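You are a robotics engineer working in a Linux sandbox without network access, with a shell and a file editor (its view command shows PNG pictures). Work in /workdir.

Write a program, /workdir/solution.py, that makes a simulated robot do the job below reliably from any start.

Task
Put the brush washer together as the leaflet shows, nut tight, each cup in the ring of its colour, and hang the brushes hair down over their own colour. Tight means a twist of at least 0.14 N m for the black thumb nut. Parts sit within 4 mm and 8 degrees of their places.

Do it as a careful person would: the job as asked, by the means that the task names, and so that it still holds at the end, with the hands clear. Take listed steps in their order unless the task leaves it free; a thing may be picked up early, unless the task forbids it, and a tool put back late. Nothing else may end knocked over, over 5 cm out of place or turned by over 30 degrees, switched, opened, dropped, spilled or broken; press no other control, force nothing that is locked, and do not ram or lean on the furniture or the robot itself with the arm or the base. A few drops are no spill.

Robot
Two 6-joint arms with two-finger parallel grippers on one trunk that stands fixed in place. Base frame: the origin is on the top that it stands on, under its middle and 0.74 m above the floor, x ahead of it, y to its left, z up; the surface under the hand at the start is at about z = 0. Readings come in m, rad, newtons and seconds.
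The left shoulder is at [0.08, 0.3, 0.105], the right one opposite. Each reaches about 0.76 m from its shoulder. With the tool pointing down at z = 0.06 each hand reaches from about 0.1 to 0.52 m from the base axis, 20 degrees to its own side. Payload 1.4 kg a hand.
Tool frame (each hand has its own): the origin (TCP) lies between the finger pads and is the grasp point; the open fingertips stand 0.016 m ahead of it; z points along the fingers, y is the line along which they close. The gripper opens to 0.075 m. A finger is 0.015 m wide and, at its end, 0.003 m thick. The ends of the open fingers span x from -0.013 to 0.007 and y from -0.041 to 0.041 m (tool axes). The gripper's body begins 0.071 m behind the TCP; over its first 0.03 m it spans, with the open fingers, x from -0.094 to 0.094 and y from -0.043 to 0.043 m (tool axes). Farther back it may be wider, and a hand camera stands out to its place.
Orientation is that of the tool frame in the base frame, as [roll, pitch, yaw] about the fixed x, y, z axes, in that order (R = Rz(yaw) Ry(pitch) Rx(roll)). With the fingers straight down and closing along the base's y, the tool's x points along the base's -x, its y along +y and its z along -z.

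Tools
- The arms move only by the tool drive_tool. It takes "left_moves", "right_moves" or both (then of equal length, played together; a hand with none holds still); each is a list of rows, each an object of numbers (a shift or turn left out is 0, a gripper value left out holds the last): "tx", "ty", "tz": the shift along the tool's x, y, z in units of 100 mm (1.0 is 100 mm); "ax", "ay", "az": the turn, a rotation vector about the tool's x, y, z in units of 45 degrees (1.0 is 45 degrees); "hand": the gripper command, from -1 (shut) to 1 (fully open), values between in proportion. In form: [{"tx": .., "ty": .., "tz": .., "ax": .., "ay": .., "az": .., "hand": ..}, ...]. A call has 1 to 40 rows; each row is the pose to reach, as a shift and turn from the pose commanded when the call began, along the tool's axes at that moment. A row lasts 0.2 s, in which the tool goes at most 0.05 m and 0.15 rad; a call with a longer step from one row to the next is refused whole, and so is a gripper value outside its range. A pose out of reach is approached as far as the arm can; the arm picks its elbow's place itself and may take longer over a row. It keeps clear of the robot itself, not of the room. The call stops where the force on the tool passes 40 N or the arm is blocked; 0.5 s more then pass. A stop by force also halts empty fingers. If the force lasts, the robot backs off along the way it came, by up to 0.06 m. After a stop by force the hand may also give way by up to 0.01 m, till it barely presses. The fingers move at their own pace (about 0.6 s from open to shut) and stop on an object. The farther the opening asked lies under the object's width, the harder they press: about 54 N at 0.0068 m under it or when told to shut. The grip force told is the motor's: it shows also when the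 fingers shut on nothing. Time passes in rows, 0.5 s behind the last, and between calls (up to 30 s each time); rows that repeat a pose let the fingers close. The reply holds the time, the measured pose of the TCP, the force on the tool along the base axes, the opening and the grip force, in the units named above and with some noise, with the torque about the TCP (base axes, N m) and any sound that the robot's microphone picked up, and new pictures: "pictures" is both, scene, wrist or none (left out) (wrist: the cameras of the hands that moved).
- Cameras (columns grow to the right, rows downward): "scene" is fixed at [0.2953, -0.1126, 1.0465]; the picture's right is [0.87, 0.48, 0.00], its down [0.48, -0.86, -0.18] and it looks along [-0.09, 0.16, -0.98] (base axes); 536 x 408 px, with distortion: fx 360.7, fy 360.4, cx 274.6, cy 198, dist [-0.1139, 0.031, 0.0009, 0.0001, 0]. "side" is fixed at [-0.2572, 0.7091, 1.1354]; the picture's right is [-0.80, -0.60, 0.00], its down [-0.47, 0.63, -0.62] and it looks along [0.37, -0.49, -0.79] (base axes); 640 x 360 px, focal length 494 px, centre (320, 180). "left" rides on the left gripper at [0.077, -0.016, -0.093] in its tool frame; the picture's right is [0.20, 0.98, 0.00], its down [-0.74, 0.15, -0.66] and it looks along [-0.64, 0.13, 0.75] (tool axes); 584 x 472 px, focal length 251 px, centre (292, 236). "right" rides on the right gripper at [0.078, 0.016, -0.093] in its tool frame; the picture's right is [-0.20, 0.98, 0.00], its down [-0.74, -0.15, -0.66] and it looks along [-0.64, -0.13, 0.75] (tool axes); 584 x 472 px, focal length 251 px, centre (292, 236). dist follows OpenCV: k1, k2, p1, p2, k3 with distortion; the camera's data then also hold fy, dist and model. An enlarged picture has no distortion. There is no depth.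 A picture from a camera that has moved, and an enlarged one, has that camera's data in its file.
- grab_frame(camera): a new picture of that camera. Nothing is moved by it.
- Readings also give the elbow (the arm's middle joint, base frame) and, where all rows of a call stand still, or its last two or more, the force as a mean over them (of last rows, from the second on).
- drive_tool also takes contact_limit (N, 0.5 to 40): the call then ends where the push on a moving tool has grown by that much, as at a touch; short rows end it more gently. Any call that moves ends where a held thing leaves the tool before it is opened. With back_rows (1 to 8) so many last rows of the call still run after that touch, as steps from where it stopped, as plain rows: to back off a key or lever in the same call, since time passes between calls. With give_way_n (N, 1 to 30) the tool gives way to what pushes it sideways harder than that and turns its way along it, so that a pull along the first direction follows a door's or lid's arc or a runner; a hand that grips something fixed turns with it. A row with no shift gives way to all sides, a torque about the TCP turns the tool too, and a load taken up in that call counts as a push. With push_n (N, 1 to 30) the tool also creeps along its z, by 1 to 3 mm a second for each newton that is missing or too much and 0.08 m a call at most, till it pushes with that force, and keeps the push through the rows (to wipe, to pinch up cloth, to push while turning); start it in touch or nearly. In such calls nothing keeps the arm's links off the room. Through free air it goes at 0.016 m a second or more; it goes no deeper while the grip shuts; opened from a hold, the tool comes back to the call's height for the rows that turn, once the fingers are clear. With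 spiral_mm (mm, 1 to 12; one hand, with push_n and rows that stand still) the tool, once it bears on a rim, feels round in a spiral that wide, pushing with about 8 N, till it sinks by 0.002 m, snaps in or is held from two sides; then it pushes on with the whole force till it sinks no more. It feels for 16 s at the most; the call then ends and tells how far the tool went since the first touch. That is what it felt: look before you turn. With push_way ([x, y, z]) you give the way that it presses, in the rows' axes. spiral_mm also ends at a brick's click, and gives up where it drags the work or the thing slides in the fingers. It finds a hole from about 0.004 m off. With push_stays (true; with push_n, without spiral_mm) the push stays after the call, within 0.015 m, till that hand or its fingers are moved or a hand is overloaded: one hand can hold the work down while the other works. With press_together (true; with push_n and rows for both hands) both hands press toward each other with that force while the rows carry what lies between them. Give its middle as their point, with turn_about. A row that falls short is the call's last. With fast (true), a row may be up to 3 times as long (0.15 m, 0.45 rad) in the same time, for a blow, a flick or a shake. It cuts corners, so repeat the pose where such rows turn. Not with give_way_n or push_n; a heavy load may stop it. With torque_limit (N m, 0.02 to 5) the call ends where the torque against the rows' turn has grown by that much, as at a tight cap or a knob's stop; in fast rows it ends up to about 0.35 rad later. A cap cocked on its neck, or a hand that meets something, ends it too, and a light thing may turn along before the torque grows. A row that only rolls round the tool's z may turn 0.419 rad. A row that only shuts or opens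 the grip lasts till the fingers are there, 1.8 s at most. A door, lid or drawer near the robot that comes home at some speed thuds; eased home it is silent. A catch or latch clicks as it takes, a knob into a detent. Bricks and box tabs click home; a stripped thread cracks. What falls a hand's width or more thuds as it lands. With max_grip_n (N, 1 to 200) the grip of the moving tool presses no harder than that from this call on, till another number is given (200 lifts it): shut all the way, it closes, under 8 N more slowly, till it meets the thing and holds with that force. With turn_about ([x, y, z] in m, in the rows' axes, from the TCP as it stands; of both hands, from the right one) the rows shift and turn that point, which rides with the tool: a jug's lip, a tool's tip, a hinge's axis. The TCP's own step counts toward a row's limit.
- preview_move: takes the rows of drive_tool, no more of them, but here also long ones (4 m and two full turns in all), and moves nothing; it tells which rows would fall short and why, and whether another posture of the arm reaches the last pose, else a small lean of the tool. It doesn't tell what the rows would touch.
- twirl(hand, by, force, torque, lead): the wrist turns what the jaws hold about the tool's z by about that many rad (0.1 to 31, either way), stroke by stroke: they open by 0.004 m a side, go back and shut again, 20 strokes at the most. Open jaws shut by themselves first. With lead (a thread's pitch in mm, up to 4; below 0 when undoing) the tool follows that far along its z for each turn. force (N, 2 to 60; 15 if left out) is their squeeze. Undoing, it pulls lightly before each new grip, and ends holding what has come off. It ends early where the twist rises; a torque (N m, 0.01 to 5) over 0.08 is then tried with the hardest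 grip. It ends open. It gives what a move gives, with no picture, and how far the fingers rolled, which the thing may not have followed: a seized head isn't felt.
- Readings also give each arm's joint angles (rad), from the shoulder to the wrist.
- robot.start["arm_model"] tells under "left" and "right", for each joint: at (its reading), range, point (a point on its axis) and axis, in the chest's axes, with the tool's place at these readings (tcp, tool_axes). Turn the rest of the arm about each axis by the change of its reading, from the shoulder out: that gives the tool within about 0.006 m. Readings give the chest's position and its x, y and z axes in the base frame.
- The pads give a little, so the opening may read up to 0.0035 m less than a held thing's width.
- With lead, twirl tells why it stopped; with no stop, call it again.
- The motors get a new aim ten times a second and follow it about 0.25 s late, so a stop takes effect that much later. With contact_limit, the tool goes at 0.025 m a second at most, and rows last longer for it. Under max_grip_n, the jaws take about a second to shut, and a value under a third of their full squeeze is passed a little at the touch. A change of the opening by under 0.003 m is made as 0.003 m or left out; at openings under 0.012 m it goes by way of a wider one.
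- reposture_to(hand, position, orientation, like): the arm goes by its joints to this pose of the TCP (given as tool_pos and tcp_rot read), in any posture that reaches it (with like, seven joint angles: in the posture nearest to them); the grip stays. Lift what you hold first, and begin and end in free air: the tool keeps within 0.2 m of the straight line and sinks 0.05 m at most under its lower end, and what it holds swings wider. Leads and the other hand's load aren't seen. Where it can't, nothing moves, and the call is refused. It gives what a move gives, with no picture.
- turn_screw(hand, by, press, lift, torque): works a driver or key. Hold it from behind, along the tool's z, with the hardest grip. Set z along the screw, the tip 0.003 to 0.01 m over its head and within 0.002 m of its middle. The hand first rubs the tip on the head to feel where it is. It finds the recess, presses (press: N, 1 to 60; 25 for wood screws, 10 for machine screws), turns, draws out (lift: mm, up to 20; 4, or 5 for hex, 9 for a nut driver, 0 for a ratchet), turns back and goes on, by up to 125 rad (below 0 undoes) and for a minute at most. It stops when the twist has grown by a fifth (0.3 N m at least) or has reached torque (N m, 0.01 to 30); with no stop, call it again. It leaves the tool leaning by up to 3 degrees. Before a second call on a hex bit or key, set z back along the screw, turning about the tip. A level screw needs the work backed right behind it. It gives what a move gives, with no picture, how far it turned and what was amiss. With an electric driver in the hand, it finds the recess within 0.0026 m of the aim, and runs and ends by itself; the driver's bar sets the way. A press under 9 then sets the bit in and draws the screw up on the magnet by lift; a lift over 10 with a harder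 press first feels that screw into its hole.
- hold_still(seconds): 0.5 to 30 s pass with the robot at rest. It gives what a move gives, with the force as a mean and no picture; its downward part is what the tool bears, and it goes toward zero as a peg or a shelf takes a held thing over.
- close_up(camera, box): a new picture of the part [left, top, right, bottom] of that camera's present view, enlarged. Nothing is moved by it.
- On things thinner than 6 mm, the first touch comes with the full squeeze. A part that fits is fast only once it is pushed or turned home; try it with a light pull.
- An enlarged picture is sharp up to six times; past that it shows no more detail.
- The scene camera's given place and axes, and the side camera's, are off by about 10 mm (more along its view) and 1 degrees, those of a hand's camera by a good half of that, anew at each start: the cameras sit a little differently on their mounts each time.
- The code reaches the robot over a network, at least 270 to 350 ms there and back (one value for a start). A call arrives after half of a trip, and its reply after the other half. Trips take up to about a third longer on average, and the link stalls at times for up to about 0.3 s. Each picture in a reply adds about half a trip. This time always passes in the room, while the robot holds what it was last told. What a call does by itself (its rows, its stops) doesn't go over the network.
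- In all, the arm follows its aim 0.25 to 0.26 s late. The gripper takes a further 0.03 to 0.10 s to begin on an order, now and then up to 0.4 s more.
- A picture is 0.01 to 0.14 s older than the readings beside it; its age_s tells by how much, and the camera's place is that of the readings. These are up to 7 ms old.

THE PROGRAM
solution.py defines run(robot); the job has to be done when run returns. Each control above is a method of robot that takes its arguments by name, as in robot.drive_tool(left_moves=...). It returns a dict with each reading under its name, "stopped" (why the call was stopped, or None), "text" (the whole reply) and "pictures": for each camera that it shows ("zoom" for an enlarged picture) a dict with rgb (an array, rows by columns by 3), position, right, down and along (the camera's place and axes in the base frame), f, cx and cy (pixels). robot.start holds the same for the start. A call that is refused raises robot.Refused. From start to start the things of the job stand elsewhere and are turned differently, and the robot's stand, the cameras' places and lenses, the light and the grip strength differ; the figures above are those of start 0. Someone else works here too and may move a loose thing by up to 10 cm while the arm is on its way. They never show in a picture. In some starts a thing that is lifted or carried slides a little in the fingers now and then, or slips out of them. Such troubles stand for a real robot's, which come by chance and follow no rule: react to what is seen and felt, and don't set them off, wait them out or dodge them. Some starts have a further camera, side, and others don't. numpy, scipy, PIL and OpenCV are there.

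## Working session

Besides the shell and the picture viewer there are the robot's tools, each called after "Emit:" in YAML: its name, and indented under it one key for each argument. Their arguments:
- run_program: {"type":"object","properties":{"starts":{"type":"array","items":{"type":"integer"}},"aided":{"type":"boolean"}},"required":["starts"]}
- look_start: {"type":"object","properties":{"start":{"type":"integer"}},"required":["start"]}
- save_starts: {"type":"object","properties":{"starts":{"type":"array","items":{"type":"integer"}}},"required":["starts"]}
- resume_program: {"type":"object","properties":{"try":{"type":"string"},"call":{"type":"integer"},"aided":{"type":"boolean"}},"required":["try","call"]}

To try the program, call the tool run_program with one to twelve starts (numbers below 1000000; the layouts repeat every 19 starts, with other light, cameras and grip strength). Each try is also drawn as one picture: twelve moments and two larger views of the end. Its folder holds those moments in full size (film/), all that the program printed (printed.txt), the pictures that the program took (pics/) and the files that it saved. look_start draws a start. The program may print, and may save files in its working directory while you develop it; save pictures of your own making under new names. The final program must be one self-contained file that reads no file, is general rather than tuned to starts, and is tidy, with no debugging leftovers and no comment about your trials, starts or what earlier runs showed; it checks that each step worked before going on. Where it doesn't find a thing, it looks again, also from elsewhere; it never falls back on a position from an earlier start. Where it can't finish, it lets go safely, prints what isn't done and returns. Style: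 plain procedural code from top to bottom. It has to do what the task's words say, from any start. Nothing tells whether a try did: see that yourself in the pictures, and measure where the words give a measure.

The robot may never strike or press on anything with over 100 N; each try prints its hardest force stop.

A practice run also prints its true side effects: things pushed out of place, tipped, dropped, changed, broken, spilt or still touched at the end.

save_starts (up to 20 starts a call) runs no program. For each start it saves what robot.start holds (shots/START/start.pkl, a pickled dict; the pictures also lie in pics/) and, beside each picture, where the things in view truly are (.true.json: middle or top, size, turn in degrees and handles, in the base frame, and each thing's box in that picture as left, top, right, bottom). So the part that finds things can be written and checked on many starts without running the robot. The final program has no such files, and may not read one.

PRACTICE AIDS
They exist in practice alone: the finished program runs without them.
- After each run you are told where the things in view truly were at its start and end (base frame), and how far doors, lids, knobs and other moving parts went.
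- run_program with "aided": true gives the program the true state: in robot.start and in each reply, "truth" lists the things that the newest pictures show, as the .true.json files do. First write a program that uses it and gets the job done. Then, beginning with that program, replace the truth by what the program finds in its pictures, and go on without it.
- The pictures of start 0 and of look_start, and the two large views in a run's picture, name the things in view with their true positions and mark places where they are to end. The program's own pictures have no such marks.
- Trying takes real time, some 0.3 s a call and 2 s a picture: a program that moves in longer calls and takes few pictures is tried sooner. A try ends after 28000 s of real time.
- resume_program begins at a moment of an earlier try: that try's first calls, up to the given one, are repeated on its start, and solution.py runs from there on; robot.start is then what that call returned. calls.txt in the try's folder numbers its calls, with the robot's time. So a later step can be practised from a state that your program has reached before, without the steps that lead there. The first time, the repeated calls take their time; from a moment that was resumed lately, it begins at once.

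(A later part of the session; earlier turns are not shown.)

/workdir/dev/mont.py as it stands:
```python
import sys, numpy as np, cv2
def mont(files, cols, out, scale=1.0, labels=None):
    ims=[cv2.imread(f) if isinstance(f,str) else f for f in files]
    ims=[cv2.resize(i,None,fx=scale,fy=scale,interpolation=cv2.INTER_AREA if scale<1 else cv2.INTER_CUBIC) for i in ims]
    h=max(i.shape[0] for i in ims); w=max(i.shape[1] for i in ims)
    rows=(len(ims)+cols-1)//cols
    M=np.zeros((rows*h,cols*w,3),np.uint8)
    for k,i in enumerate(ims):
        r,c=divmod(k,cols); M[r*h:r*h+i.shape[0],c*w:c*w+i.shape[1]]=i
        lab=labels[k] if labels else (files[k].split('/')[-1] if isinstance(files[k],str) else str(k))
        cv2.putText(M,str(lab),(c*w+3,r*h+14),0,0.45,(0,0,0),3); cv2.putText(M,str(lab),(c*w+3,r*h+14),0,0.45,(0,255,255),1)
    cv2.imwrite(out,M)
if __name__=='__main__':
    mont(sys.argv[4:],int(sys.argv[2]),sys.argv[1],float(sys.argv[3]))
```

```bash
cd /workdir; cat src/5b_calib.py; grep -n "TROUBLE\|MARK fit in the grid for the red" runs/026_start4/log.txt | head -20; echo; awk '/MARK fit in the grid for the red/{f=1} f{print; n++} n>60{exit}' runs/026_start4/log.txt | cut -c1-200
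```

```text
# ---------------------------------------------------------------- calibration

def calibrate_camera(hand):
    """Find how the camera sits on the hand from pictures of the fingers."""
    arm, sights = ARMS[hand], []
    for opening in (0.03, WIDEST):
        width = set_fingers(hand, opening)
        view = hand_view(hand, carry(tool_pose(hand), [0, 0, -0.008]), 1.25)
        sights.append((dict(view, pose=MOUNTS[hand], balls=()), dict(kind="fingers", opening=width)))
    steps = np.arange(-0.0165, 0.017, 0.0015)
    starts = [start for view, fingers in sights
              for start in scan(view, fingers, [(np.eye(4), grid_of(steps, steps, steps))], 0.001, keep=2)]
    fits = [fit(sights, start, [8, 8, 8, 0.5, 0.5, 0.5], np.eye(4), reach=2.5) for start in starts]
    seen, share = max(fits, key=lambda item: item[1])
    dev_note("fingers", hand, share, gap(np.eye(4), seen) / ([MM] * 3 + [DEG] * 3), views=sights, pose=seen)  #DEV
    if share < 0.6:
        raise Trouble(f"the {hand} camera does not show the fingers")
    arm["mount"] = np.linalg.inv(seen) @ MOUNTS[hand]


def view_postures(hand, point, distances, tilts):
    """Joint angles at which the hand's camera shows the point over the fingers."""
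    rng = CELL["rng"]
    R = pointing_down(rng.uniform(-np.pi, np.pi, 6000), rng.uniform(*tilts, 6000) * DEG) \
        @ spin(0, rng.uniform(-25, 25, 6000) * DEG)
    ahead = ARMS[hand]["mount"][:3, 3] + np.outer(rng.uniform(*distances, 6000), [-0.36, 0, 0.93])
    q = joints_for(hand, frame(R, point - np.einsum("nij,nj->ni", R, ahead)))
    q = q[(joint_room(q) > 0.1) & (q[:, 2] > STRETCHED) & (np.abs(q[:, 4]) < 1.3) & (np.abs(q[:, 5]) < 1.7)][:200]
    return q[clearance(hand, q, WIDEST, floor=HEADROOM) > 0.025] if len(q) else q


def viewpoints(hand, point, count, distances=(0.2, 0.3)):
    """Some postures to look at the point from, unlike each other; none if it cannot be seen."""
    q = view_postures(hand, point, distances, (-30, 50))
    chosen = [q[length(q - READY).argmin()]] if len(q) else []
    while 0 < len(chosen) < count:
        chosen.append(q[length((q[:, None] - chosen) * [2, 2, 2, 1.5, 1, 0.7]).min(1).argmax()])
    ordered = chosen[:1]
    for _ in chosen[1:]:
        ordered.append(min((c for c in chosen if not any(c is d for d in ordered)),
                           key=lambda c: length(c - ordered[-1])))
    return ordered


def solve_arm(hand, sightings, mount):
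    """Fit joint offsets, shoulder and camera to the base as seen from several postures. Returns the worst miss."""
    arm, base = ARMS[hand], THINGS["base"]["pose"]
    q, seen = (np.array(column) for column in zip(*sightings))
    spread = np.r_[np.array([0.5, 0.5, 1, 3, 1.5, 2.5]) * DEG, [0.01] * 3, [0.0006] * 3, [0.25 * DEG] * 3,
                   0.04, 0.04, 4 * DEG]
    noise = np.r_[0.0005, 0.0005, 0.0007, [0.25 * DEG] * 3]

    def unpack(x):
        x = x * spread
        return x[:6], SHOULDERS[hand] + x[6:9], mount @ nudge(x[9:15]), base @ nudge([*x[15:17], 0, 0, 0, x[17]])

    def misses(x):
        offsets, origin, camera, pose = unpack(x)
        at_ready = links(READY + offsets)[3][:3, 3] + origin - links(READY)[3][:3, 3] - SHOULDERS[hand]
        return np.r_[(gap(pose, shifted(links(q + offsets)[3], origin) @ camera @ seen) / noise).ravel(),
                     x, at_ready / 0.004]

    solution = least_squares(misses, np.zeros(len(spread)), max_nfev=30)
    arm["offsets"], arm["origin"], arm["mount"], pose = unpack(solution.x)
    note_pose("base", pose)
    dev_note("solve", hand, len(q), np.abs(solution.fun[:6 * len(q)]).max(), arm["offsets"] / DEG, (arm["origin"] - SHOULDERS[hand]) / MM, solution.x[9:15], pose[:2, 3] / MM)  #DEV
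    return np.abs(solution.fun[:6 * len(q)]).max()


def calibrate_arm(hand):
    """Look at the base from several sides to learn where the tool truly is at given readings."""
    arm, base = ARMS[hand], THINGS["base"]
    mount, sightings = arm["mount"], []
    arm.update(offsets=np.zeros(6), origin=SHOULDERS[hand])
    try:
        for q in viewpoints(hand, base["pose"][:3, 3], 5):
            travel(hand, q)
            view = hand_view(hand, base["pose"][:3, 3], 1.3)
            reach = 0.06 if len(sightings) < 2 else 0.03
            steps = np.arange(-reach, reach + 1e-6, 0.004)
            trials = [(turned_about(base["pose"], base["pose"][:3, 3], turn * DEG),
                       grid_of(steps, steps, np.arange(-2, 3) * reach / 4)) for turn in (-6, 0, 6)]
            pose = search(view, "base", trials, 0.004, [15, 15, 15, 5, 5, 5])[1]
            if pose is None:
                raise Trouble("the base is not where it was")
            pose = fit([(view, base)], pose, [15, 15, 15, 5, 5, 5], reach=2)[0]
            sightings.append((arm["q"], np.linalg.inv(view["pose"]) @ pose))
            if solve_arm(hand, sightings, mount) > 5:
                raise Trouble("the views of the base do not agree")
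    except Trouble:
        arm.update(offsets=np.zeros(6), origin=SHOULDERS[hand], mount=mount)
        raise


103:[152 374s cpu47] MARK fit in the grid for the red cup
138:[196 468s cpu51] TROUBLE grid for the red cup the grid for the red cup does not go into its seat
139:[196 468s cpu51] MARK fit in the grid for the red cup
144:[199 471s cpu52] TROUBLE grid for the red cup the washer is not where it was
145:[199 471s cpu52] MARK fit in the grid for the red cup
153:[204 493s cpu54] TROUBLE grid for the red cup the washer is not where it was
154:[204 493s cpu54] MARK fit in the grid for the red cup
161:[212 519s cpu58] MARK fit in the grid for the red cup
171:[227 562s cpu63] MARK fit in the grid for the red cup
176:[233 582s cpu64] TROUBLE grid for the red cup the grid for the red cup has slipped out of the fingers
177:[233 582s cpu64] MARK fit in the grid for the red cup
315:[454 1141s cpu115] TROUBLE first blue brush the fingers have not got the first blue brush
320:[463 1157s cpu116] TROUBLE first blue brush the fingers have not got the first blue brush
348:[497 1243s cpu133] TROUBLE first blue brush the washer is not where it was
364:[513 1290s cpu137] TROUBLE first blue brush the washer is not where it was
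373:[523 1325s cpu140] TROUBLE first blue brush the washer is not where it was
398:[553 1410s cpu154] TROUBLE first blue brush the washer is not where it was
414:[571 1458s cpu158] TROUBLE first blue brush the washer is not where it was

[152 374s cpu47] MARK fit in the grid for the red cup
[152 374s cpu47] route left 12 2
[155 390s cpu48] seen grid for the red cup 0.89 moved [ 0.4 -4.9 -3.6] [-0.1 -0.2 -0. ] err[ -1.4 -10.   -3.6] tilt0
[158 397s cpu48] gripped grid for the red cup right 11.00 [ 1.  -0.7  1.1  0.1  0.1 -0.4] tilt/lean [-24.   -0.2]
[160 399s cpu48] held grid for the red cup 1 0.90 [-0.5 -0.4  0.9 -0.1  0.5  0. ] rel[-0.9 -5.9 -1.5] tilt0 mytilt 0.60
[160 399s cpu48] MARK holding grid for the red cup
[160 399s cpu49] route right 26 2
[162 404s cpu49] seen base 0.72 moved [0.4 0.1 2.5] [-0.2  0.3 -0.1] err[-0.1 -3.6  1.4] tilt0
[162 404s cpu49] watcher 0 0.00
[162 404s cpu50] watcher 0 0.00
[162 404s cpu50] watcher 0 0.00
[162 404s cpu50] held grid for the red cup 1 0.88 [ 0.2 -0.2 -0.1  0.2  0.2 -0. ] rel[ 4.  -0.5 -1.4] tilt1 mytilt 1.30
[162 404s cpu50] over grid for the red cup [  2.6  -2.2 -14.1  -1.   -0.8  -0.1]
[164 407s cpu50] seen base 0.70 moved [ 0.1 -0.6 -0.2] [-0.1  0.1 -0.1] err[ 0.  -4.1  1.2] tilt0
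[164 407s cpu50] watcher 0 0.00
[164 407s cpu50] watcher 0 0.00
[164 407s cpu51] watcher 0 0.00
[164 407s cpu51] held grid for the red cup 1 0.88 [ 0.1  0.  -0.2  0.  -0.1  0. ] rel[ 4.  -0.1 -2.1] tilt1 mytilt 0.15
[164 407s cpu51] over grid for the red cup [ 1.1 -0.2 -0.5 -0.1  0.1 -0.4]
[166 412s cpu51] blocked grid for the red cup 17.00 [ 5.4  1.1 32.5] [0.3 0.1 2.3]
[168 416s cpu51] blocked grid for the red cup 17.00 [ 1.5  0.  36.3] [1.3 1.2 8.8]
[170 420s cpu51] blocked grid for the red cup 17.00 [-0.9  0.6 37. ] [-0.4 -0.4  6.6]
[172 423s cpu51] blocked grid for the red cup 17.00 [ 1.2 -1.4 36.2] [0.9 1.8 9.8]
[174 427s cpu51] blocked grid for the red cup 17.00 [ 3.9  3.2 35. ] [1.6 1.2 8.1]
[176 430s cpu51] blocked grid for the red cup 17.00 [ 3.   1.7 34.7] [1.7 1.5 6. ]
[179 436s cpu51] blocked grid for the red cup -3.00 [10.3  6.9 16.2] [1.8 0.9 6.7]
[181 440s cpu51] blocked grid for the red cup -3.00 [15.   8.4  4.7] [3.2 0.9 9. ]
[183 444s cpu51] blocked grid for the red cup -3.00 [10.9  6.3  5.3] [ 6.5  1.7 10.5]
[185 448s cpu51] blocked grid for the red cup -3.00 [13.7  6.9  3.4] [ 7.8  0.  11.1]
[187 452s cpu51] blocked grid for the red cup -3.00 [3.6 6.6 8. ] [ 7.3 -1.6 12.9]
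[189 455s cpu51] blocked grid for the red cup -3.00 [4.5 5.8 8. ] [ 6.6  2.  13.7]
[191 459s cpu51] blocked grid for the red cup -3.00 [4.4 6.8 7.8] [ 7.3  1.1 15.4]
[193 462s cpu51] blocked grid for the red cup -3.00 [2.4 6.5 8.7] [ 6.4  0.3 13.9]
[195 466s cpu51] blocked grid for the red cup -3.00 [4.7 6.3 7.7] [ 5.9  1.6 13.6]
[196 468s cpu51]   stop right None F [-1.  -1.8  0.9] lag [ -17.7  -68.8  -29.5 -107.4 -134.6   14.9] []
[196 468s cpu51] TROUBLE grid for the red cup the grid for the red cup does not go into its seat
[196 468s cpu51] MARK fit in the grid for the red cup
[196 468s cpu51] MARK holding grid for the red cup
[199 471s cpu52] watcher 0 0.00
[199 471s cpu52] watcher 0 0.00
[199 471s cpu52] watcher 0 0.00
[199 471s cpu52] TROUBLE grid for the red cup the washer is not where it was
[199 471s cpu52] MARK fit in the grid for the red cup
[199 471s cpu52] route right 2 2
[202 483s cpu53] seen base 0.70 moved [0. 0. 0.] [-0.  0. -0.] err[-2.  -4.6 -0. ] tilt0
[202 483s cpu53] MARK holding grid for the red cup
[202 483s cpu53] route right 0 2
[204 493s cpu54] watcher 0 0.00
[204 493s cpu54] watcher 0 0.00
[204 493s cpu54] watcher 0 0.00
[204 493s cpu54] TROUBLE grid for the red cup the washer is not where it was
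[204 493s cpu54] MARK fit in the grid for the red cup
[204 493s cpu55] route right 0 2
[206 502s cpu56] seen base 0.70 moved [0. 0. 0.] [-0. -0.  0.] err[-2.  -4.7 -0. ] tilt0
[206 502s cpu56] MARK holding grid for the red cup
[206 502s cpu57] relay grid for the red cup 0.72 [ 340.  -130.     0.1] [ 0. -0.  1.]
[209 516s cpu57] laid grid for the red cup [ 2.9 -0.8  1.8  0.4  0.3  0.4]
[212 519s cpu58] seen grid for the red cup 0.75 moved [ -9.6 -18.2  22.5] [-104.2   42.3  -29.7] err[-3.2 -8.1 -0.8] tilt109
[212 519s cpu58] MARK fit in the grid for the red cup
[213 526s cpu59] route left 45 2
[216 537s cpu60] seen grid for the red cup 0.86 moved [ 1.4 -0.8  0.4] [-0.3  0.3 -0. ] err[-1.7 -9.1 -0.6] tilt109
```

```bash
cd /workdir; head -102 runs/026_start4/log.txt | cut -c1-190; ls runs/026_start4 | grep "^v01[5-9]"
```

```text
[13 10s cpu24] survey missing []
[17 42s cpu25] fingers left 0.94 [ 0.3  0.4  9.1 -0.1 -0.  -0.2]
[19 48s cpu25] solve left 1 0.16 [-0.   0.2  0.3  2.8 -0.  -0.6] [11.   0.7  2. ] [-0.   0.1 -0.1  0.1  0.1  0.1] [277.8  47.5]
[21 53s cpu25] solve left 2 0.98 [ 0.  -0.4  0.3  4.2 -0.2  1.6] [16.3 -0.7 -2.6] [ 0.5  1.4  0.5 -2.1  0.7 -0. ] [278.8  51.5]
[23 58s cpu26] solve left 3 2.46 [-0.  -0.2  0.6  4.  -0.2  2.3] [16.4 -0.9 -0.8] [ 0.2  1.1  0.1 -2.7  0.5  0.2] [278.   51.5]
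[23 58s cpu26] route left 17 2
[25 65s cpu26] solve left 4 3.61 [-0.  -0.1 -0.8  5.7 -0.   2.1] [17.8 -1.3 -7.2] [-0.1  1.5 -1.5 -1.8 -0.5 -0.2] [279.   50.7]
[25 65s cpu26] route left 0 2
[27 71s cpu26] solve left 5 4.36 [-0.  -0.2 -0.3  5.1  0.1  2. ] [17.5 -1.5 -4.7] [-0.4  2.3 -1.  -1.3 -0.6 -0.1] [279.4  50.5]
[30 82s cpu27] align [ -6.1 -10.   -0.    0.   -0.    0.2]
[34 87s cpu27] fingers right 0.94 [-6.2  0.9  4.2  0.  -0.1 -0.3]
[36 93s cpu27] solve right 1 0.10 [ 0.   0.1  0.1  0.8 -1.   0.3] [ 3.4  2.3 -0.5] [-0.  -0.   0.   0.  -0.1 -0.1] [281.9  56.9]
[38 97s cpu27] solve right 2 0.68 [ 0.   0.3  0.5  0.2 -0.9  1.2] [2.3 1.3 2.3] [-0.   0.3  0.7 -1.2 -0.3 -0.1] [283.2  58.3]
[40 101s cpu28] solve right 3 2.08 [-0.   0.5  1.5 -0.4 -0.3  0.2] [3.6 0.6 5.6] [-0.3  1.2 -0.9 -1.4 -1.1 -0.6] [281.4  57. ]
[42 106s cpu28] solve right 4 3.01 [ 0.   0.5  0.9  0.2 -0.4  0.2] [3.8 0.8 3.4] [ 0.3  0.9 -0.9 -1.4 -0.  -0.3] [280.6  57.6]
[44 114s cpu28] solve right 5 3.02 [ 0.   0.4  1.2 -0.1 -0.3  0.4] [3.6 0.5 4. ] [ 0.6  0.7 -0.2 -0.9 -0.1 -0.7] [280.2  58. ]
[46 124s cpu29] align [ 0.1  7.5 -0.   0.  -0.   0.8]
[46 124s cpu29] MARK fit in the blue cup
[48 132s cpu29] seen blue cup 0.81 moved [ 0.9 -1.1  0.4] [-0.2 -0.  -0. ] err[-0.7 -5.9 -0.1] tilt0
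[51 139s cpu29] gripped blue cup left 53.00 [-1.1  1.2  2.3 -0.3 -0.1  0.3] tilt/lean [ 0.2 -0. ]
[53 141s cpu29] held blue cup 1 0.98 [ 1.1 -0.2  2.5 -0.2  1.   0. ] rel[-0.8 -1.   2. ] tilt0 mytilt 1.34
[53 141s cpu29] MARK holding blue cup
[53 141s cpu29] route left 11 3
[56 152s cpu30] seen base 0.95 moved [1.6 1.4 0.1] [-0.4  0.2  0.1] err[ 0.1 -2.9  0.1] tilt0
[56 152s cpu30] watcher 39 0.45
[58 159s cpu30] watched 0.87 [-3.2 -2.2 -2.6  0.5  0.   0.1]
[58 159s cpu31] held blue cup 2 0.65 [-1.5  0.4 -1.  -0.2  0.4 -0. ] rel[ 0.9  0.3 -0.2] tilt1 mytilt 0.92
[58 159s cpu31] over blue cup [ -2.2  -1.3 -12.3   0.2   0.9   0.2]
[64 166s cpu31] seen base 0.92 moved [-0.1 -0.1  0.1] [-0.2  0.1 -0. ] err[ 0.  -3.   0.1] tilt0
[65 166s cpu31] watched 0.84 [-3.  -1.8 -2.9  0.7 -0.2  0.1]
[65 166s cpu32] held blue cup 2 0.66 [ 0.9 -0.6  1.8 -0.  -0.  -0. ] rel[ 0.9  0.8 -0.2] tilt1 mytilt 0.53
[65 166s cpu32] over blue cup [-0.6 -0.8  0.5 -0.4 -0.3  0.1]
[66 170s cpu32] lowered blue cup [-1.7 -0.4  1.2] [-1.4 -0.2  3.7]
[69 173s cpu32] seen base 0.97 moved [-1.  -0.8  0.6] [ 0.1 -0.1 -0.3] err[-1.  -3.8  0.7] tilt0
[70 173s cpu32] watched 0.84 [-2.1 -1.5 -3.1  0.6 -0.   0.3]
[70 173s cpu32] checked blue cup 2 0.74 [-0.8 -0.6 -0.2  1.2] rel[ 0.2 -0.  -0.8] tilt0
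[70 173s cpu32] MARK fit in the red cup
[76 200s cpu33] seen red cup 0.88 moved [-2.1 -1.9 -2.8] [ 0.  -0.1  0. ] err[-4.6 -7.3 -3.3] tilt0
[79 207s cpu33] gripped red cup right 53.20 [ 2.   1.5  1.7 -0.3  0.3  0.1] tilt/lean [12.1  0. ]
[81 209s cpu33] held red cup 1 0.98 [-1.3 -0.   0.8  0.3  0.7 -0. ] rel[-3.2 -3.6 -2.7] tilt1 mytilt 0.76
[81 209s cpu33] MARK holding red cup
[81 209s cpu33] route right 58 3
[84 222s cpu33] seen base 0.84 moved [ 0.7 -1.6 -1.6] [0.6 0.  0.1] err[-0.3 -5.5 -0.9] tilt0
[84 222s cpu33] watcher 0 0.00
[84 222s cpu34] watcher 0 0.00
[84 222s cpu34] watcher 0 0.00
[84 222s cpu34] held red cup 1 0.81 [-0.1  0.1  0.2  0.1 -0.1  0. ] rel[ 0.3 -0.1  1.1] tilt2 mytilt 0.84
[84 222s cpu34] over red cup [  0.    1.2 -15.5  -0.   -0.8  -0. ]
[92 231s cpu34] seen base 0.88 moved [-2.3  0.8  0.4] [0.4 0.  0.3] err[-2.6 -4.9 -0.5] tilt0
[92 231s cpu34] watcher 1 0.40
[92 231s cpu34] route left 6 2
[94 240s cpu35] watched 0.79 [ 4.2 12.2 -7.3  1.5  0.5  0.2]
[94 240s cpu35] held red cup 2 0.78 [ 0.3  0.7 -0.8  0.2 -0.7  0. ] rel[ 0.3 -0.4  0.1] tilt2 mytilt 1.05
[94 240s cpu35] over red cup [ 1.4  3.5  1.9  0.7 -0.8  0.7]
[96 242s cpu35] seen base 0.81 moved [0.4 0.2 0.5] [0.3 0.  0.3] err[-2.2 -4.7  0. ] tilt0
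[97 242s cpu35] watched 0.79 [ 3.  10.5 -8.1  1.1  0.5 -0.3]
[97 242s cpu35] held red cup 2 0.77 [ 0.  -0.8  0.3  0.1 -0.1  0. ] rel[ 0.4 -0.9  0.3] tilt1 mytilt 0.14
[97 242s cpu35] over red cup [-0.  -0.2  0.9  0.1 -0.1  0.3]
[98 245s cpu35] lowered red cup [ 1.1 -0.7  1.1] [-0.8 -1.1 -1.1]
[101 248s cpu36] seen base 0.88 moved [ 2.   0.2 -0.2] [ 0.1  0.1 -0.5] err[-0.1 -4.6 -0.2] tilt0
[102 248s cpu36] watched 0.80 [ 1.1  9.9 -8.   1.1  0.3 -0. ]
[102 248s cpu36] checked red cup 2 0.79 [ 0.5  0.8 -0.6  1. ] rel[ 0.5 -0.4 -0.2] tilt0
[102 248s cpu36] MARK fit in the yellow cup
[102 248s cpu37] route left 47 3
[107 275s cpu37] seen yellow cup 0.82 moved [ 0.5 -1.6  2.9] [-0.2 -0.   0. ] err[-2.6 -5.5  2.4] tilt0
[110 282s cpu38] gripped yellow cup left 52.80 [ 0.5  0.8  1.4 -0.   0.2 -0.3] tilt/lean [ 0.2 -0.1]
[112 284s cpu38] held yellow cup 1 0.91 [ 2.9 -0.2  2.3 -0.2  0.7  0. ] rel[ 0.2 -0.3  4.7] tilt1 mytilt 0.59
[112 284s cpu38] MARK holding yellow cup
[112 284s cpu38] route left 17 2
[114 289s cpu38] seen base 0.83 moved [-0.8  0.5 -0.3] [-0.6 -0.2 -0. ] err[-1.  -3.9 -0.5] tilt0
[114 289s cpu38] watcher 16 0.44
[116 297s cpu39] watched 0.77 [-2.9 -1.  -2.8 -0.7 -0.2  0.1]
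[116 297s cpu40] held yellow cup 2 0.74 [-2.3 -0.7 -1.7 -0.3 -0.2 -0. ] rel[ 0.3 -0.1  0.2] tilt2 mytilt 1.41
[116 297s cpu40] over yellow cup [-0.6 -1.1 -9.9 -1.  -1.  -0.4]
[122 305s cpu40] seen base 0.80 moved [-0.9 -1.7  0.1] [-0.4 -0.  -0.1] err[-1.9 -5.5 -0.4] tilt0
[123 305s cpu41] watched 0.73 [-2.   0.7 -2.9 -0.3 -0.2  0.3]
[123 305s cpu41] held yellow cup 2 0.82 [ 2.   0.6  1.9 -0.1  0.5  0. ] rel[-0.3  0.4  1.1] tilt0 mytilt 0.48
[123 305s cpu41] over yellow cup [ 0.2 -0.9 -0.5  0.5  0.1 -0.3]
[124 308s cpu41] lowered yellow cup [1.3 1.3 1.7] [-0.4  0.1  3.3]
[127 312s cpu41] seen base 0.85 moved [0.2 0.7 0.3] [-0.2  0.1 -0.2] err[-1.7 -4.7 -0.1] tilt0
[128 312s cpu42] watched 0.74 [-2.1  0.3 -3.2 -0.  -0.3  0.5]
[128 312s cpu42] checked yellow cup 2 0.78 [ 0.3 -0.7  0.2  0.5] rel[ 0.3  0.1 -0. ] tilt0
[128 312s cpu42] MARK fit in the grid for the blue cup
[133 332s cpu43] seen grid for the blue cup 0.85 moved [-1.5 -5.7 -5.2] [-0.1 -0.3  0. ] err[ -3.3 -11.3  -5.2] tilt0
[136 340s cpu43] gripped grid for the blue cup right 11.00 [ 1.  -2.   0.5  0.3 -0.   0.2] tilt/lean [-24.   -0.3]
[138 342s cpu43] held grid for the blue cup 1 0.93 [-0.4 -0.4  0.9 -0.3  0.6  0. ] rel[-0.8 -5.5 -3.7] tilt0 mytilt 0.99
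[138 342s cpu43] MARK holding grid for the blue cup
[138 342s cpu44] route right 9 3
[140 350s cpu44] seen base 0.79 moved [ 0.4  1.1 -0.9] [ 0.8 -0.2  0.8] err[-1.3 -3.8 -1. ] tilt0
[140 350s cpu44] watcher 45 0.71
[140 350s cpu45] route left 27 3
[142 359s cpu45] watched 0.84 [ 1.7 -0.6  2.  -0.7  0.2 -0.5]
[142 359s cpu45] held grid for the blue cup 2 0.76 [-3.   0.1  0.   0.2 -0.9  0. ] rel[ 1.4 -0.7  0.7] tilt0 mytilt 0.89
[142 359s cpu45] over grid for the blue cup [  2.9   1.9 -16.8  -0.9  -0.1   0.5]
[144 362s cpu45] seen base 0.80 moved [ 0.3 -0.   0. ] [ 0.2 -0.1 -0.1] err[-1.  -3.9 -0.9] tilt0
[145 362s cpu45] watched 0.84 [ 1.3 -0.6  1.9 -0.8  0.3 -0.4]
[145 362s cpu46] held grid for the blue cup 2 0.61 [-0.5  0.3  0.3 -0.2 -0.1 -0. ] rel[ 0.4 -0.8  0.2] tilt1 mytilt 0.19
[145 362s cpu47] over grid for the blue cup [ 0.5  0.4 -0.2  0.1  0.1  0. ]
[148 369s cpu47] lowered grid for the blue cup [-0.9 -0.5  0.3] [ 0.5 -0.7  5.3]
[151 374s cpu47] seen base 0.79 moved [ 0.3  0.1 -0.2] [-0.1  0.1  0. ] err[-0.7 -3.8 -1.1] tilt0
[152 374s cpu47] watched 0.82 [ 1.  -0.6  1.6 -0.6  0.3 -0.3]
[152 374s cpu47] checked grid for the blue cup 2 0.58 [0.5 0.9 0.5 1.5] rel[-0.4  0.6  0.4] tilt0
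v0151_seen_base.jpg
v0152_check0_grid_for_the_blue_cup.jpg
v0152_check1_grid_for_the_blue_cup.jpg
v0155_seen_grid_for_the_red_cup.jpg
v0160_held0_grid_for_the_red_cup.jpg
v0162_held0_grid_for_the_red_cup.jpg
v0162_seen_base.jpg
v0164_held0_grid_for_the_red_cup.jpg
v0164_seen_base.jpg
v0196_trouble.jpg
v0199_trouble.jpg
```

View /workdir/runs/026_start4/film.png

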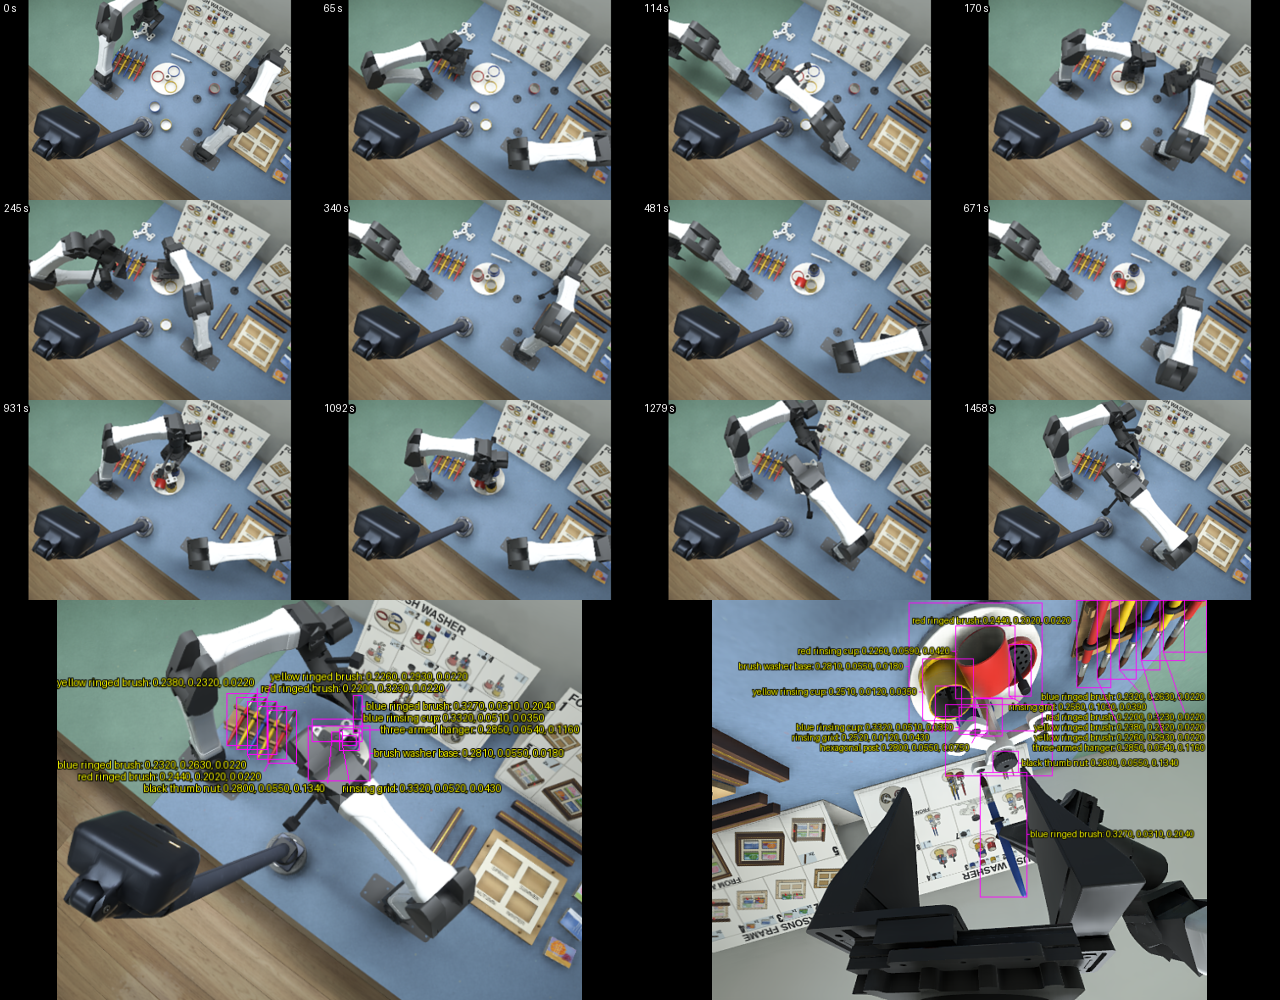

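```bash
cd /workdir; R=runs/026_start4; python3 dev/mont.py /tmp/m.jpg 3 0.8 $R/v0155_seen*.jpg $R/v0160_held0*.jpg $R/v0162_held0*.jpg $R/v0164_held0*.jpg $R/v0164_seen_base.jpg $R/v0142_held0*.jpg; cat dev/lib.py; cat src/4a_outline.py
```

```text
import json,time,sys,pickle,glob
for f in sorted(glob.glob('/workdir/src/[1-5]*.py')): exec(compile(open(f).read(),f,'exec'))
from mont import mont
np.set_printoptions(precision=2,suppress=True,linewidth=200); cv2.setNumThreads(1)
CAND=[]
def dev_candidate(view,name,pose,share): CAND.append((name,pose,share))
def unpack(v): return dict(v,size=np.array(v['image'].shape[1::-1]),image=v['image'].astype(np.float32),slopes={})
def lying(c,az,half,roll=0): 
    R=spin(2,az)@spin(1,np.pi/2)@spin(2,roll); return frame(R,np.array(c)-half*R[:,2])
def truths(s):
    T=json.load(open(f'/workdir/shots/{s}/pics/000_scene.true.json'))['things']; out={}
    for cam in ('side','left','right'):
        for t in json.load(open(f'/workdir/shots/{s}/pics/000_{cam}.true.json'))['things']:
            if not any(t['centre']==u['centre'] for u in T): T.append(t)
    for t in T:
        kind=[k for k in ('base','cup','grid','post','hanger','nut','brush') if k in t['name']][0]; c=np.array(t['centre']); y=t['yaw']*DEG
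        col=[k for k in COLOURS if k in t['name']]; name=(col[0]+' ' if col else '')+kind
        if kind in('grid','brush'): name+=' %d'%(1+sum(n.startswith(name) for n in out))
        if kind=='post': P=lying(c,y+np.pi,.063,np.pi/2)
        elif kind=='brush': P=lying(c,y-np.pi/2,.085)
        elif kind=='hanger': P=frame(spin(2,y+np.pi/2),np.array(t['handles'][0])*[1,1,0])
        else: P=frame(spin(2,y+np.pi/2),c*[1,1,0])
        out[name]=dict(kind=kind,pose=P,colour=col[0] if col else None)
    return out
def blank():
    THINGS.clear(); CELL.update(rack=[],rng=np.random.default_rng(0))
    for h in HANDS: ARMS[h]=dict(offsets=np.zeros(6),origin=SHOULDERS[h],mount=MOUNTS[h],q=RESTS[h],holds=None,width=.075)
    for n in ['leaflet','base']+[c+' cup' for c in COLOURS]+['grid 1','grid 2','grid 3','hanger']+[f'{c} brush {i}' for c in COLOURS for i in (1,2)]+['post','nut']:
        w=n.split(); THINGS[n]=dict(kind=[k for k in w if k in SOLIDS][0],colour=w[0] if w[0] in COLOURS else None,pose=None,seated=False,fell=False,failed=[],jams=0)
def draw(view,items,im=None,size=1):
    im=view['image'].clip(0,255).astype(np.uint8)[:,:,::-1].copy() if im is None else im
    for thing,pose in items:
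        P=outline(view,thing,pose); u,n,off,st=nearest_edges(view,P,2.5); hid=hidden(P[:,:3],view['pose'][:3,3],[],view['balls'])
        for p,o,s,h in zip(u,off,st,hid):
            if np.abs(p).max()<5000: cv2.circle(im,tuple(np.round((p-.5)*8).astype(int).tolist()),8*size,(255,0,255) if h else (0,255,0) if s>.035 and abs(o)<1.3 else (0,0,255),-1,cv2.LINE_AA,3)
    return im
POST=[]
def dev_post(*a): POST.append(np.round(a,2))
def load_ck(f):
    n,a,t,c=pickle.load(open(f,'rb')); ARMS.update(a); THINGS.clear(); THINGS.update(t); CELL.update(c)
    for x in THINGS.values(): x.setdefault('fell',False)
def load_view(f):
    d=pickle.load(open(f,'rb')); THINGS.clear(); THINGS.update(d['THINGS']); ARMS.update(d['ARMS']); CELL['rack']=d['rack']; d['view']=unpack(d['view'])
    for x in THINGS.values(): x.setdefault('fell',False)
    return d
# ---------------------------------------------------------------- outlines

# An outline is a table of edge points in the thing's frame: place, direction along the edge,
# direction out of the thing, and the mix of red, green and blue that is stronger inside.
SHADES = {"red": [0.7, -0.7, 0], "yellow": [0, 0.7, -0.7], "blue": [-0.7, 0, 0.7], "warm": [0.7, 0, -0.7],
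          "dark": [-0.05, -0.35, -0.6], "white": [1, 0, 0], "any": [0, 0, 0],
          "red on white": [0.2, -0.9, 0], "yellow on white": [0, 0.2, -0.9], "blue on white": [-0.9, 0, 0.2]}


def edge_points(places, along, out, shade):
    return np.hstack(np.broadcast_arrays(places, along, out, np.array(SHADES[shade], float)))


def line(a, b, out, shade, count):
    a, b = np.array(a, float), np.array(b, float)
    return edge_points(np.linspace(a, b, count + 2)[1:-1], b - a, out, shade)


def spokes(turns):
    return np.c_[np.cos(turns), np.sin(turns), 0 * turns]


def circle(radius, height, shade, count):
    out = spokes(np.arange(count) * 2 * np.pi / count)
    return edge_points(radius * out + height * UP, np.cross(UP, out), out, shade)


def facing(points, eye):
    return np.einsum("ij,ij->i", eye - points[:, :3], points[:, 6:9]) > 0


def rim(eye, radius, bottom, top, shade, count, hollow=False):
    """The two half circles that bound a round wall as seen from the eye."""
    low, high = circle(radius, bottom, shade, count), circle(radius, top, shade, count)
    if hollow:
        low[:, 6:9] = high[:, 6:9] = -low[:, 6:9]
    near = facing(high, eye)
    return np.vstack([low[near == (eye[2] > bottom)], high[near != (eye[2] > top)]])


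def flanks(eye, profile, shade, count):
    """The two sides of a turned shape, given as (height, radius) pairs."""
    parts = []
    for (z0, r0), (z1, r1) in zip(profile, profile[1:]):
        z, r = np.linspace([z0, r0], [z1, r1], 2 * count + 1)[1::2].T
        slope = (r1 - r0) / (z1 - z0)
        cosine = (r + slope * (eye[2] - z)) / max(length(eye[:2]), 1)
        for side in (-1, 1):
            out = spokes(heading(eye) + side * np.arccos(cosine.clip(-1, 1)))
            points = edge_points(r[:, None] * out + np.outer(z, UP), slope * out + UP, out, shade)
            parts.append(points[np.abs(cosine) < 0.95])
    return np.vstack(parts)


def band(eye, radius, height, way, shade):
    """The edge across a rod, on the side that faces the eye."""
    out = spokes(heading(eye) + np.linspace(-0.6, 0.6, 4))
    return edge_points(radius * out + height * UP, np.cross(UP, out), way * UP, shade)


def corners(across, height):
    return across / 3 ** 0.5 * spokes(np.arange(6) * 60 * DEG) + height * UP


def socket(across, height):
    ends = corners(across, height)
    return np.vstack([line(a, b, (a + b) * [1, 1, 0], "dark", 4) for a, b in zip(ends, np.roll(ends, 1, 0))])


def on_spokes(eye, part):
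    """A part that stands 52 mm out on each of the three spokes."""
    parts = []
    for k in range(3):
        R, at = spin(2, k * 120 * DEG), 52 * spokes(np.array([k * 120 * DEG]))[0]
        points = part((eye - at) @ R, COLOURS[k])
        parts.append(np.c_[points[:, :3] @ R.T + at, points[:, 3:6] @ R.T, points[:, 6:9] @ R.T, points[:, 9:]])
    return np.vstack(parts)


def base_outline(eye, _):
    def ring(eye, colour):
        shade = colour + " on white"
        outer = rim(eye, 32, 12, 18.5, shade, 36)
        filled = THINGS[colour + " cup"]["seated"]
        return outer if filled else np.vstack([outer, rim(eye, 28, 12, 18.5, shade, 24, hollow=True)])

    plate = circle(91.6, 12, "white", 72)
    parts = [plate[~facing(plate, eye * [0.6, 0.6, 1])], on_spokes(eye, ring)]
    return np.vstack(parts + [socket(16.4, 36)] * (not THINGS["post"]["seated"]))


def cup_outline(eye, thing):
    colour = thing["colour"]
    mouth = [rim(eye, 25.1, 45, 45, colour, 40, hollow=True)] * bool(eye[2] > 55)
    points = np.vstack([rim(eye, 27.1, 0.6, 45.2, colour, 40), flanks(eye, [(4, 27), (43, 27)], colour, 8), *mouth])
    points[points[:, 2] < 1, :2] *= 0.97  # the foot is rounded
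    return points[points[:, 2] > 14] if thing["seated"] else points


def grid_outline(eye, _):
    return np.vstack([rim(eye, 21.8, 0, 7.4, "dark", 40), rim(eye, 5.6, 40, 53.7, "dark", 12),
                      flanks(eye, [(41, 5.6), (53, 5.6)], "dark", 4), flanks(eye, [(22, 2.8), (38, 2.8)], "dark", 3)])


def nut_outline(eye, _):
    boss = circle(7.5, 0, "dark", 16)
    return np.vstack([rim(eye, 13.7, 6, 16, "dark", 36), flanks(eye, [(7, 13.9), (15, 13.9)], "dark", 4),
                      circle(3, 16, "dark", 8), boss[facing(boss, eye)], flanks(eye, [(0.5, 7.5), (5, 7.5)], "dark", 2)])


def post_outline(eye, _):
    parts = [flanks(eye, [(115, 3), (125, 3)], "any", 3), band(eye, 2, 126, 1, "any")]
    for across, bottom, top, count in ((16, 3, 94, 10), (12, 96, 110.5, 3)):
        ends = corners(across, 0)
        faces = ends + np.roll(ends, 1, 0)
        seen = np.einsum("ij,ij->i", faces, eye - ends) > 0.25 * length(faces) * length(eye[:2])
        for k in range(6):
            if seen[k] or seen[(k + 1) % 6]:
                parts.append(line(ends[k] + bottom * UP, ends[k] + top * UP, np.cross(UP, eye), "any", count))
            if seen[k]:
                parts.append(line(ends[k] + top * UP, ends[k - 1] + top * UP, UP, "any", 2))
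            if seen[k] and bottom < 10:
                parts.append(line(ends[k] + bottom * UP, ends[k - 1] + bottom * UP, UP, "any", 2))
    return np.vstack(parts)


def hanger_outline(eye, _):
    def head(eye, _):
        parts = []
        for side in (-1, 1):
            parts.append(circle(6.25, 10, "dark", 12) + np.r_[0, 15 * side, np.zeros(10)])
            walls = np.vstack([line([-7, 27 * side, 10], [7, 27 * side, 10], [0, side, 0], "white", 3),
                               line([-33, 9 * side, 9.5], [-13, 9 * side, 9.5], [0, side, 0], "white", 4),
                               line([12 * side, 8, 10], [12 * side, 23, 10], [side, 0, 0], "white", 3),
                               line([12 * side, -8, 10], [12 * side, -23, 10], [side, 0, 0], "white", 3)])
            parts.append(walls[~facing(walls, eye)])
        return np.vstack(parts)

    return np.vstack([on_spokes(eye, head), socket(12.5, 20), circle(16.5, 20, "any", 18)])


def brush_outline(eye, thing):
    colour = thing["colour"]
    handle = [(79, 5.25), (102, 5.25), (125, 5.2), (148, 4.35), (167, 2.9)]
    return np.vstack([
        flanks(eye, [(3, 1.3), (9, 3.4), (16, 4.8), (23, 4.5)], "warm", 2), band(eye, 4.5, 24, 1, "warm"),
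        flanks(eye, [(26, 4.6), (44, 5.2)], "any", 3), band(eye, 5.25, 48.5, -1, colour),
        flanks(eye, [(50, 5.25), (69, 5.25)], colour, 4), flanks(eye, [(72.5, 9.4), (75.5, 9.4)], "dark", 2),
        band(eye, 8.5 if eye[2] > 74 else 5.3, 71.5, -1, "dark"),
        band(eye, 8.5 if eye[2] < 74 else 5.3, 76.5, 1, "dark"),
        flanks(eye, handle, colour, 4), band(eye, 1.5, 170, 1, colour)])


def leaflet_outline(*_):
    ends = carry(LEAFLET_LEAN, [[0, 210, 240], [0, 210, 0], [0, -210, 0], [0, -210, 240]])
    return np.vstack([line(a, b, a + b - 2 * ends.mean(0), "white", count)
                      for a, b, count in zip(ends, ends[1:], (18, 40, 18))])


def finger_outline(eye, thing):
    parts, half = [], thing["opening"] / MM / 2
    for side in (-1, 1):
        tip, bend, root, inner, back, heel = np.array(
            [[6.24, 3, 16], [7.83, 6.02, -11], [7.7, 21.45, -48], [6.24, 0, 16], [-6.24, 0, 16], [-38.3, 0, -30]]
        ) * [1, side, 1] + [0, side * half, 0]
        parts += [line(tip, bend, [0, side, 0], "dark", 8), line(bend, root, [0, side, 0], "dark", 9),
                  line(inner, tip, UP, "dark", 2)]
        if side * eye[1] < half - 4:
            parts.append(line(back, heel, [0, -side, 0], "dark", 14))
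        if side * eye[1] < half - 12:
            parts.append(line(inner, back, [0, -side, 0], "dark", 3))
    return np.vstack(parts)


OUTLINES = {"base": base_outline, "cup": cup_outline, "grid": grid_outline, "nut": nut_outline,
            "post": post_outline, "hanger": hanger_outline, "brush": brush_outline,
            "leaflet": leaflet_outline, "fingers": finger_outline}


def blocked_by(solid, points, eye):
    """Which of the points the solid hides from the eye."""
    at, round_, (a, b, bottom, top) = solid
    skin = 0.9 * MM
    start = (points - at[:3, 3]) @ at[:3, :3]
    way = (eye - points) @ at[:3, :3] + 1e-9
    cuts = [(np.array([[bottom + skin], [top - skin]]) - start[:, 2]) / way[:, 2]]
    if round_:
        square = np.einsum("ij,ij->i", way[:, :2], way[:, :2])
        middle = -np.einsum("ij,ij->i", start[:, :2], way[:, :2]) / square
        inside = (b - skin) ** 2 - length(start[:, :2] + middle[:, None] * way[:, :2]) ** 2
        cuts.append(middle + np.array([[-1], [1]]) * np.sqrt(inside.clip(0) / square))
    else:
        cuts += [(np.array([[skin - half], [half - skin]]) - start[:, k]) / way[:, k] for k, half in enumerate((a, b))]
    enter, leave = np.min(cuts, 1).max(0).clip(0), np.max(cuts, 1).min(0).clip(max=1)
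    hit = leave > enter
    if round_ and a:
        hit &= np.maximum(*[length(start[:, :2] + t[:, None] * way[:, :2]) for t in (enter, leave)]) > a + skin
    return hit


def hidden(points, eye, solids, balls=()):
    hit = np.zeros(len(points), bool)
    for solid in solids:
        hit |= blocked_by(solid, points, eye)
    if len(balls):
        way, to_ball = points - eye, balls[:, :3] - eye
        share = ((way @ to_ball.T) / length(way)[:, None] ** 2).clip(0, 1)
        hit |= (length(share[..., None] * way[:, None] - to_ball) < balls[:, 3]).any(1)
    return hit


def part_outline(view, thing, pose):
    """Edge points of the thing at this pose, in the base frame, but for those that it hides itself."""
    eye = (view["pose"][:3, 3] - pose[:3, 3]) @ pose[:3, :3]
    points = OUTLINES[thing["kind"]](eye / MM, thing)
    if thing["kind"] not in ("leaflet", "fingers", "post", "brush"):
        points = points[~hidden(points[:, :3] * MM, eye, SOLIDS[thing["kind"]])]
    R = pose[:3, :3]
    return np.c_[carry(pose, points[:, :3] * MM), points[:, 3:6] @ R.T, points[:, 6:9] @ R.T, points[:, 9:]]


def outline(view, thing, pose):
    """The thing's edge points; those of the base take in the cups, and all that is seated on it hides some."""
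    points, solids = [part_outline(view, thing, pose)], []
    for part in THINGS.values() if thing["kind"] == "base" else []:
        if part["seated"]:
            at = pose @ np.linalg.inv(thing["pose"]) @ part["pose"]
            solids += solids_of(part["kind"], at)
            if part["kind"] == "cup":
                points.append(part_outline(view, part, at))
    points = np.vstack(points)
    return points[~hidden(points[:, :3], view["pose"][:3, 3], solids + solids_of("base", pose))] if solids else points
```

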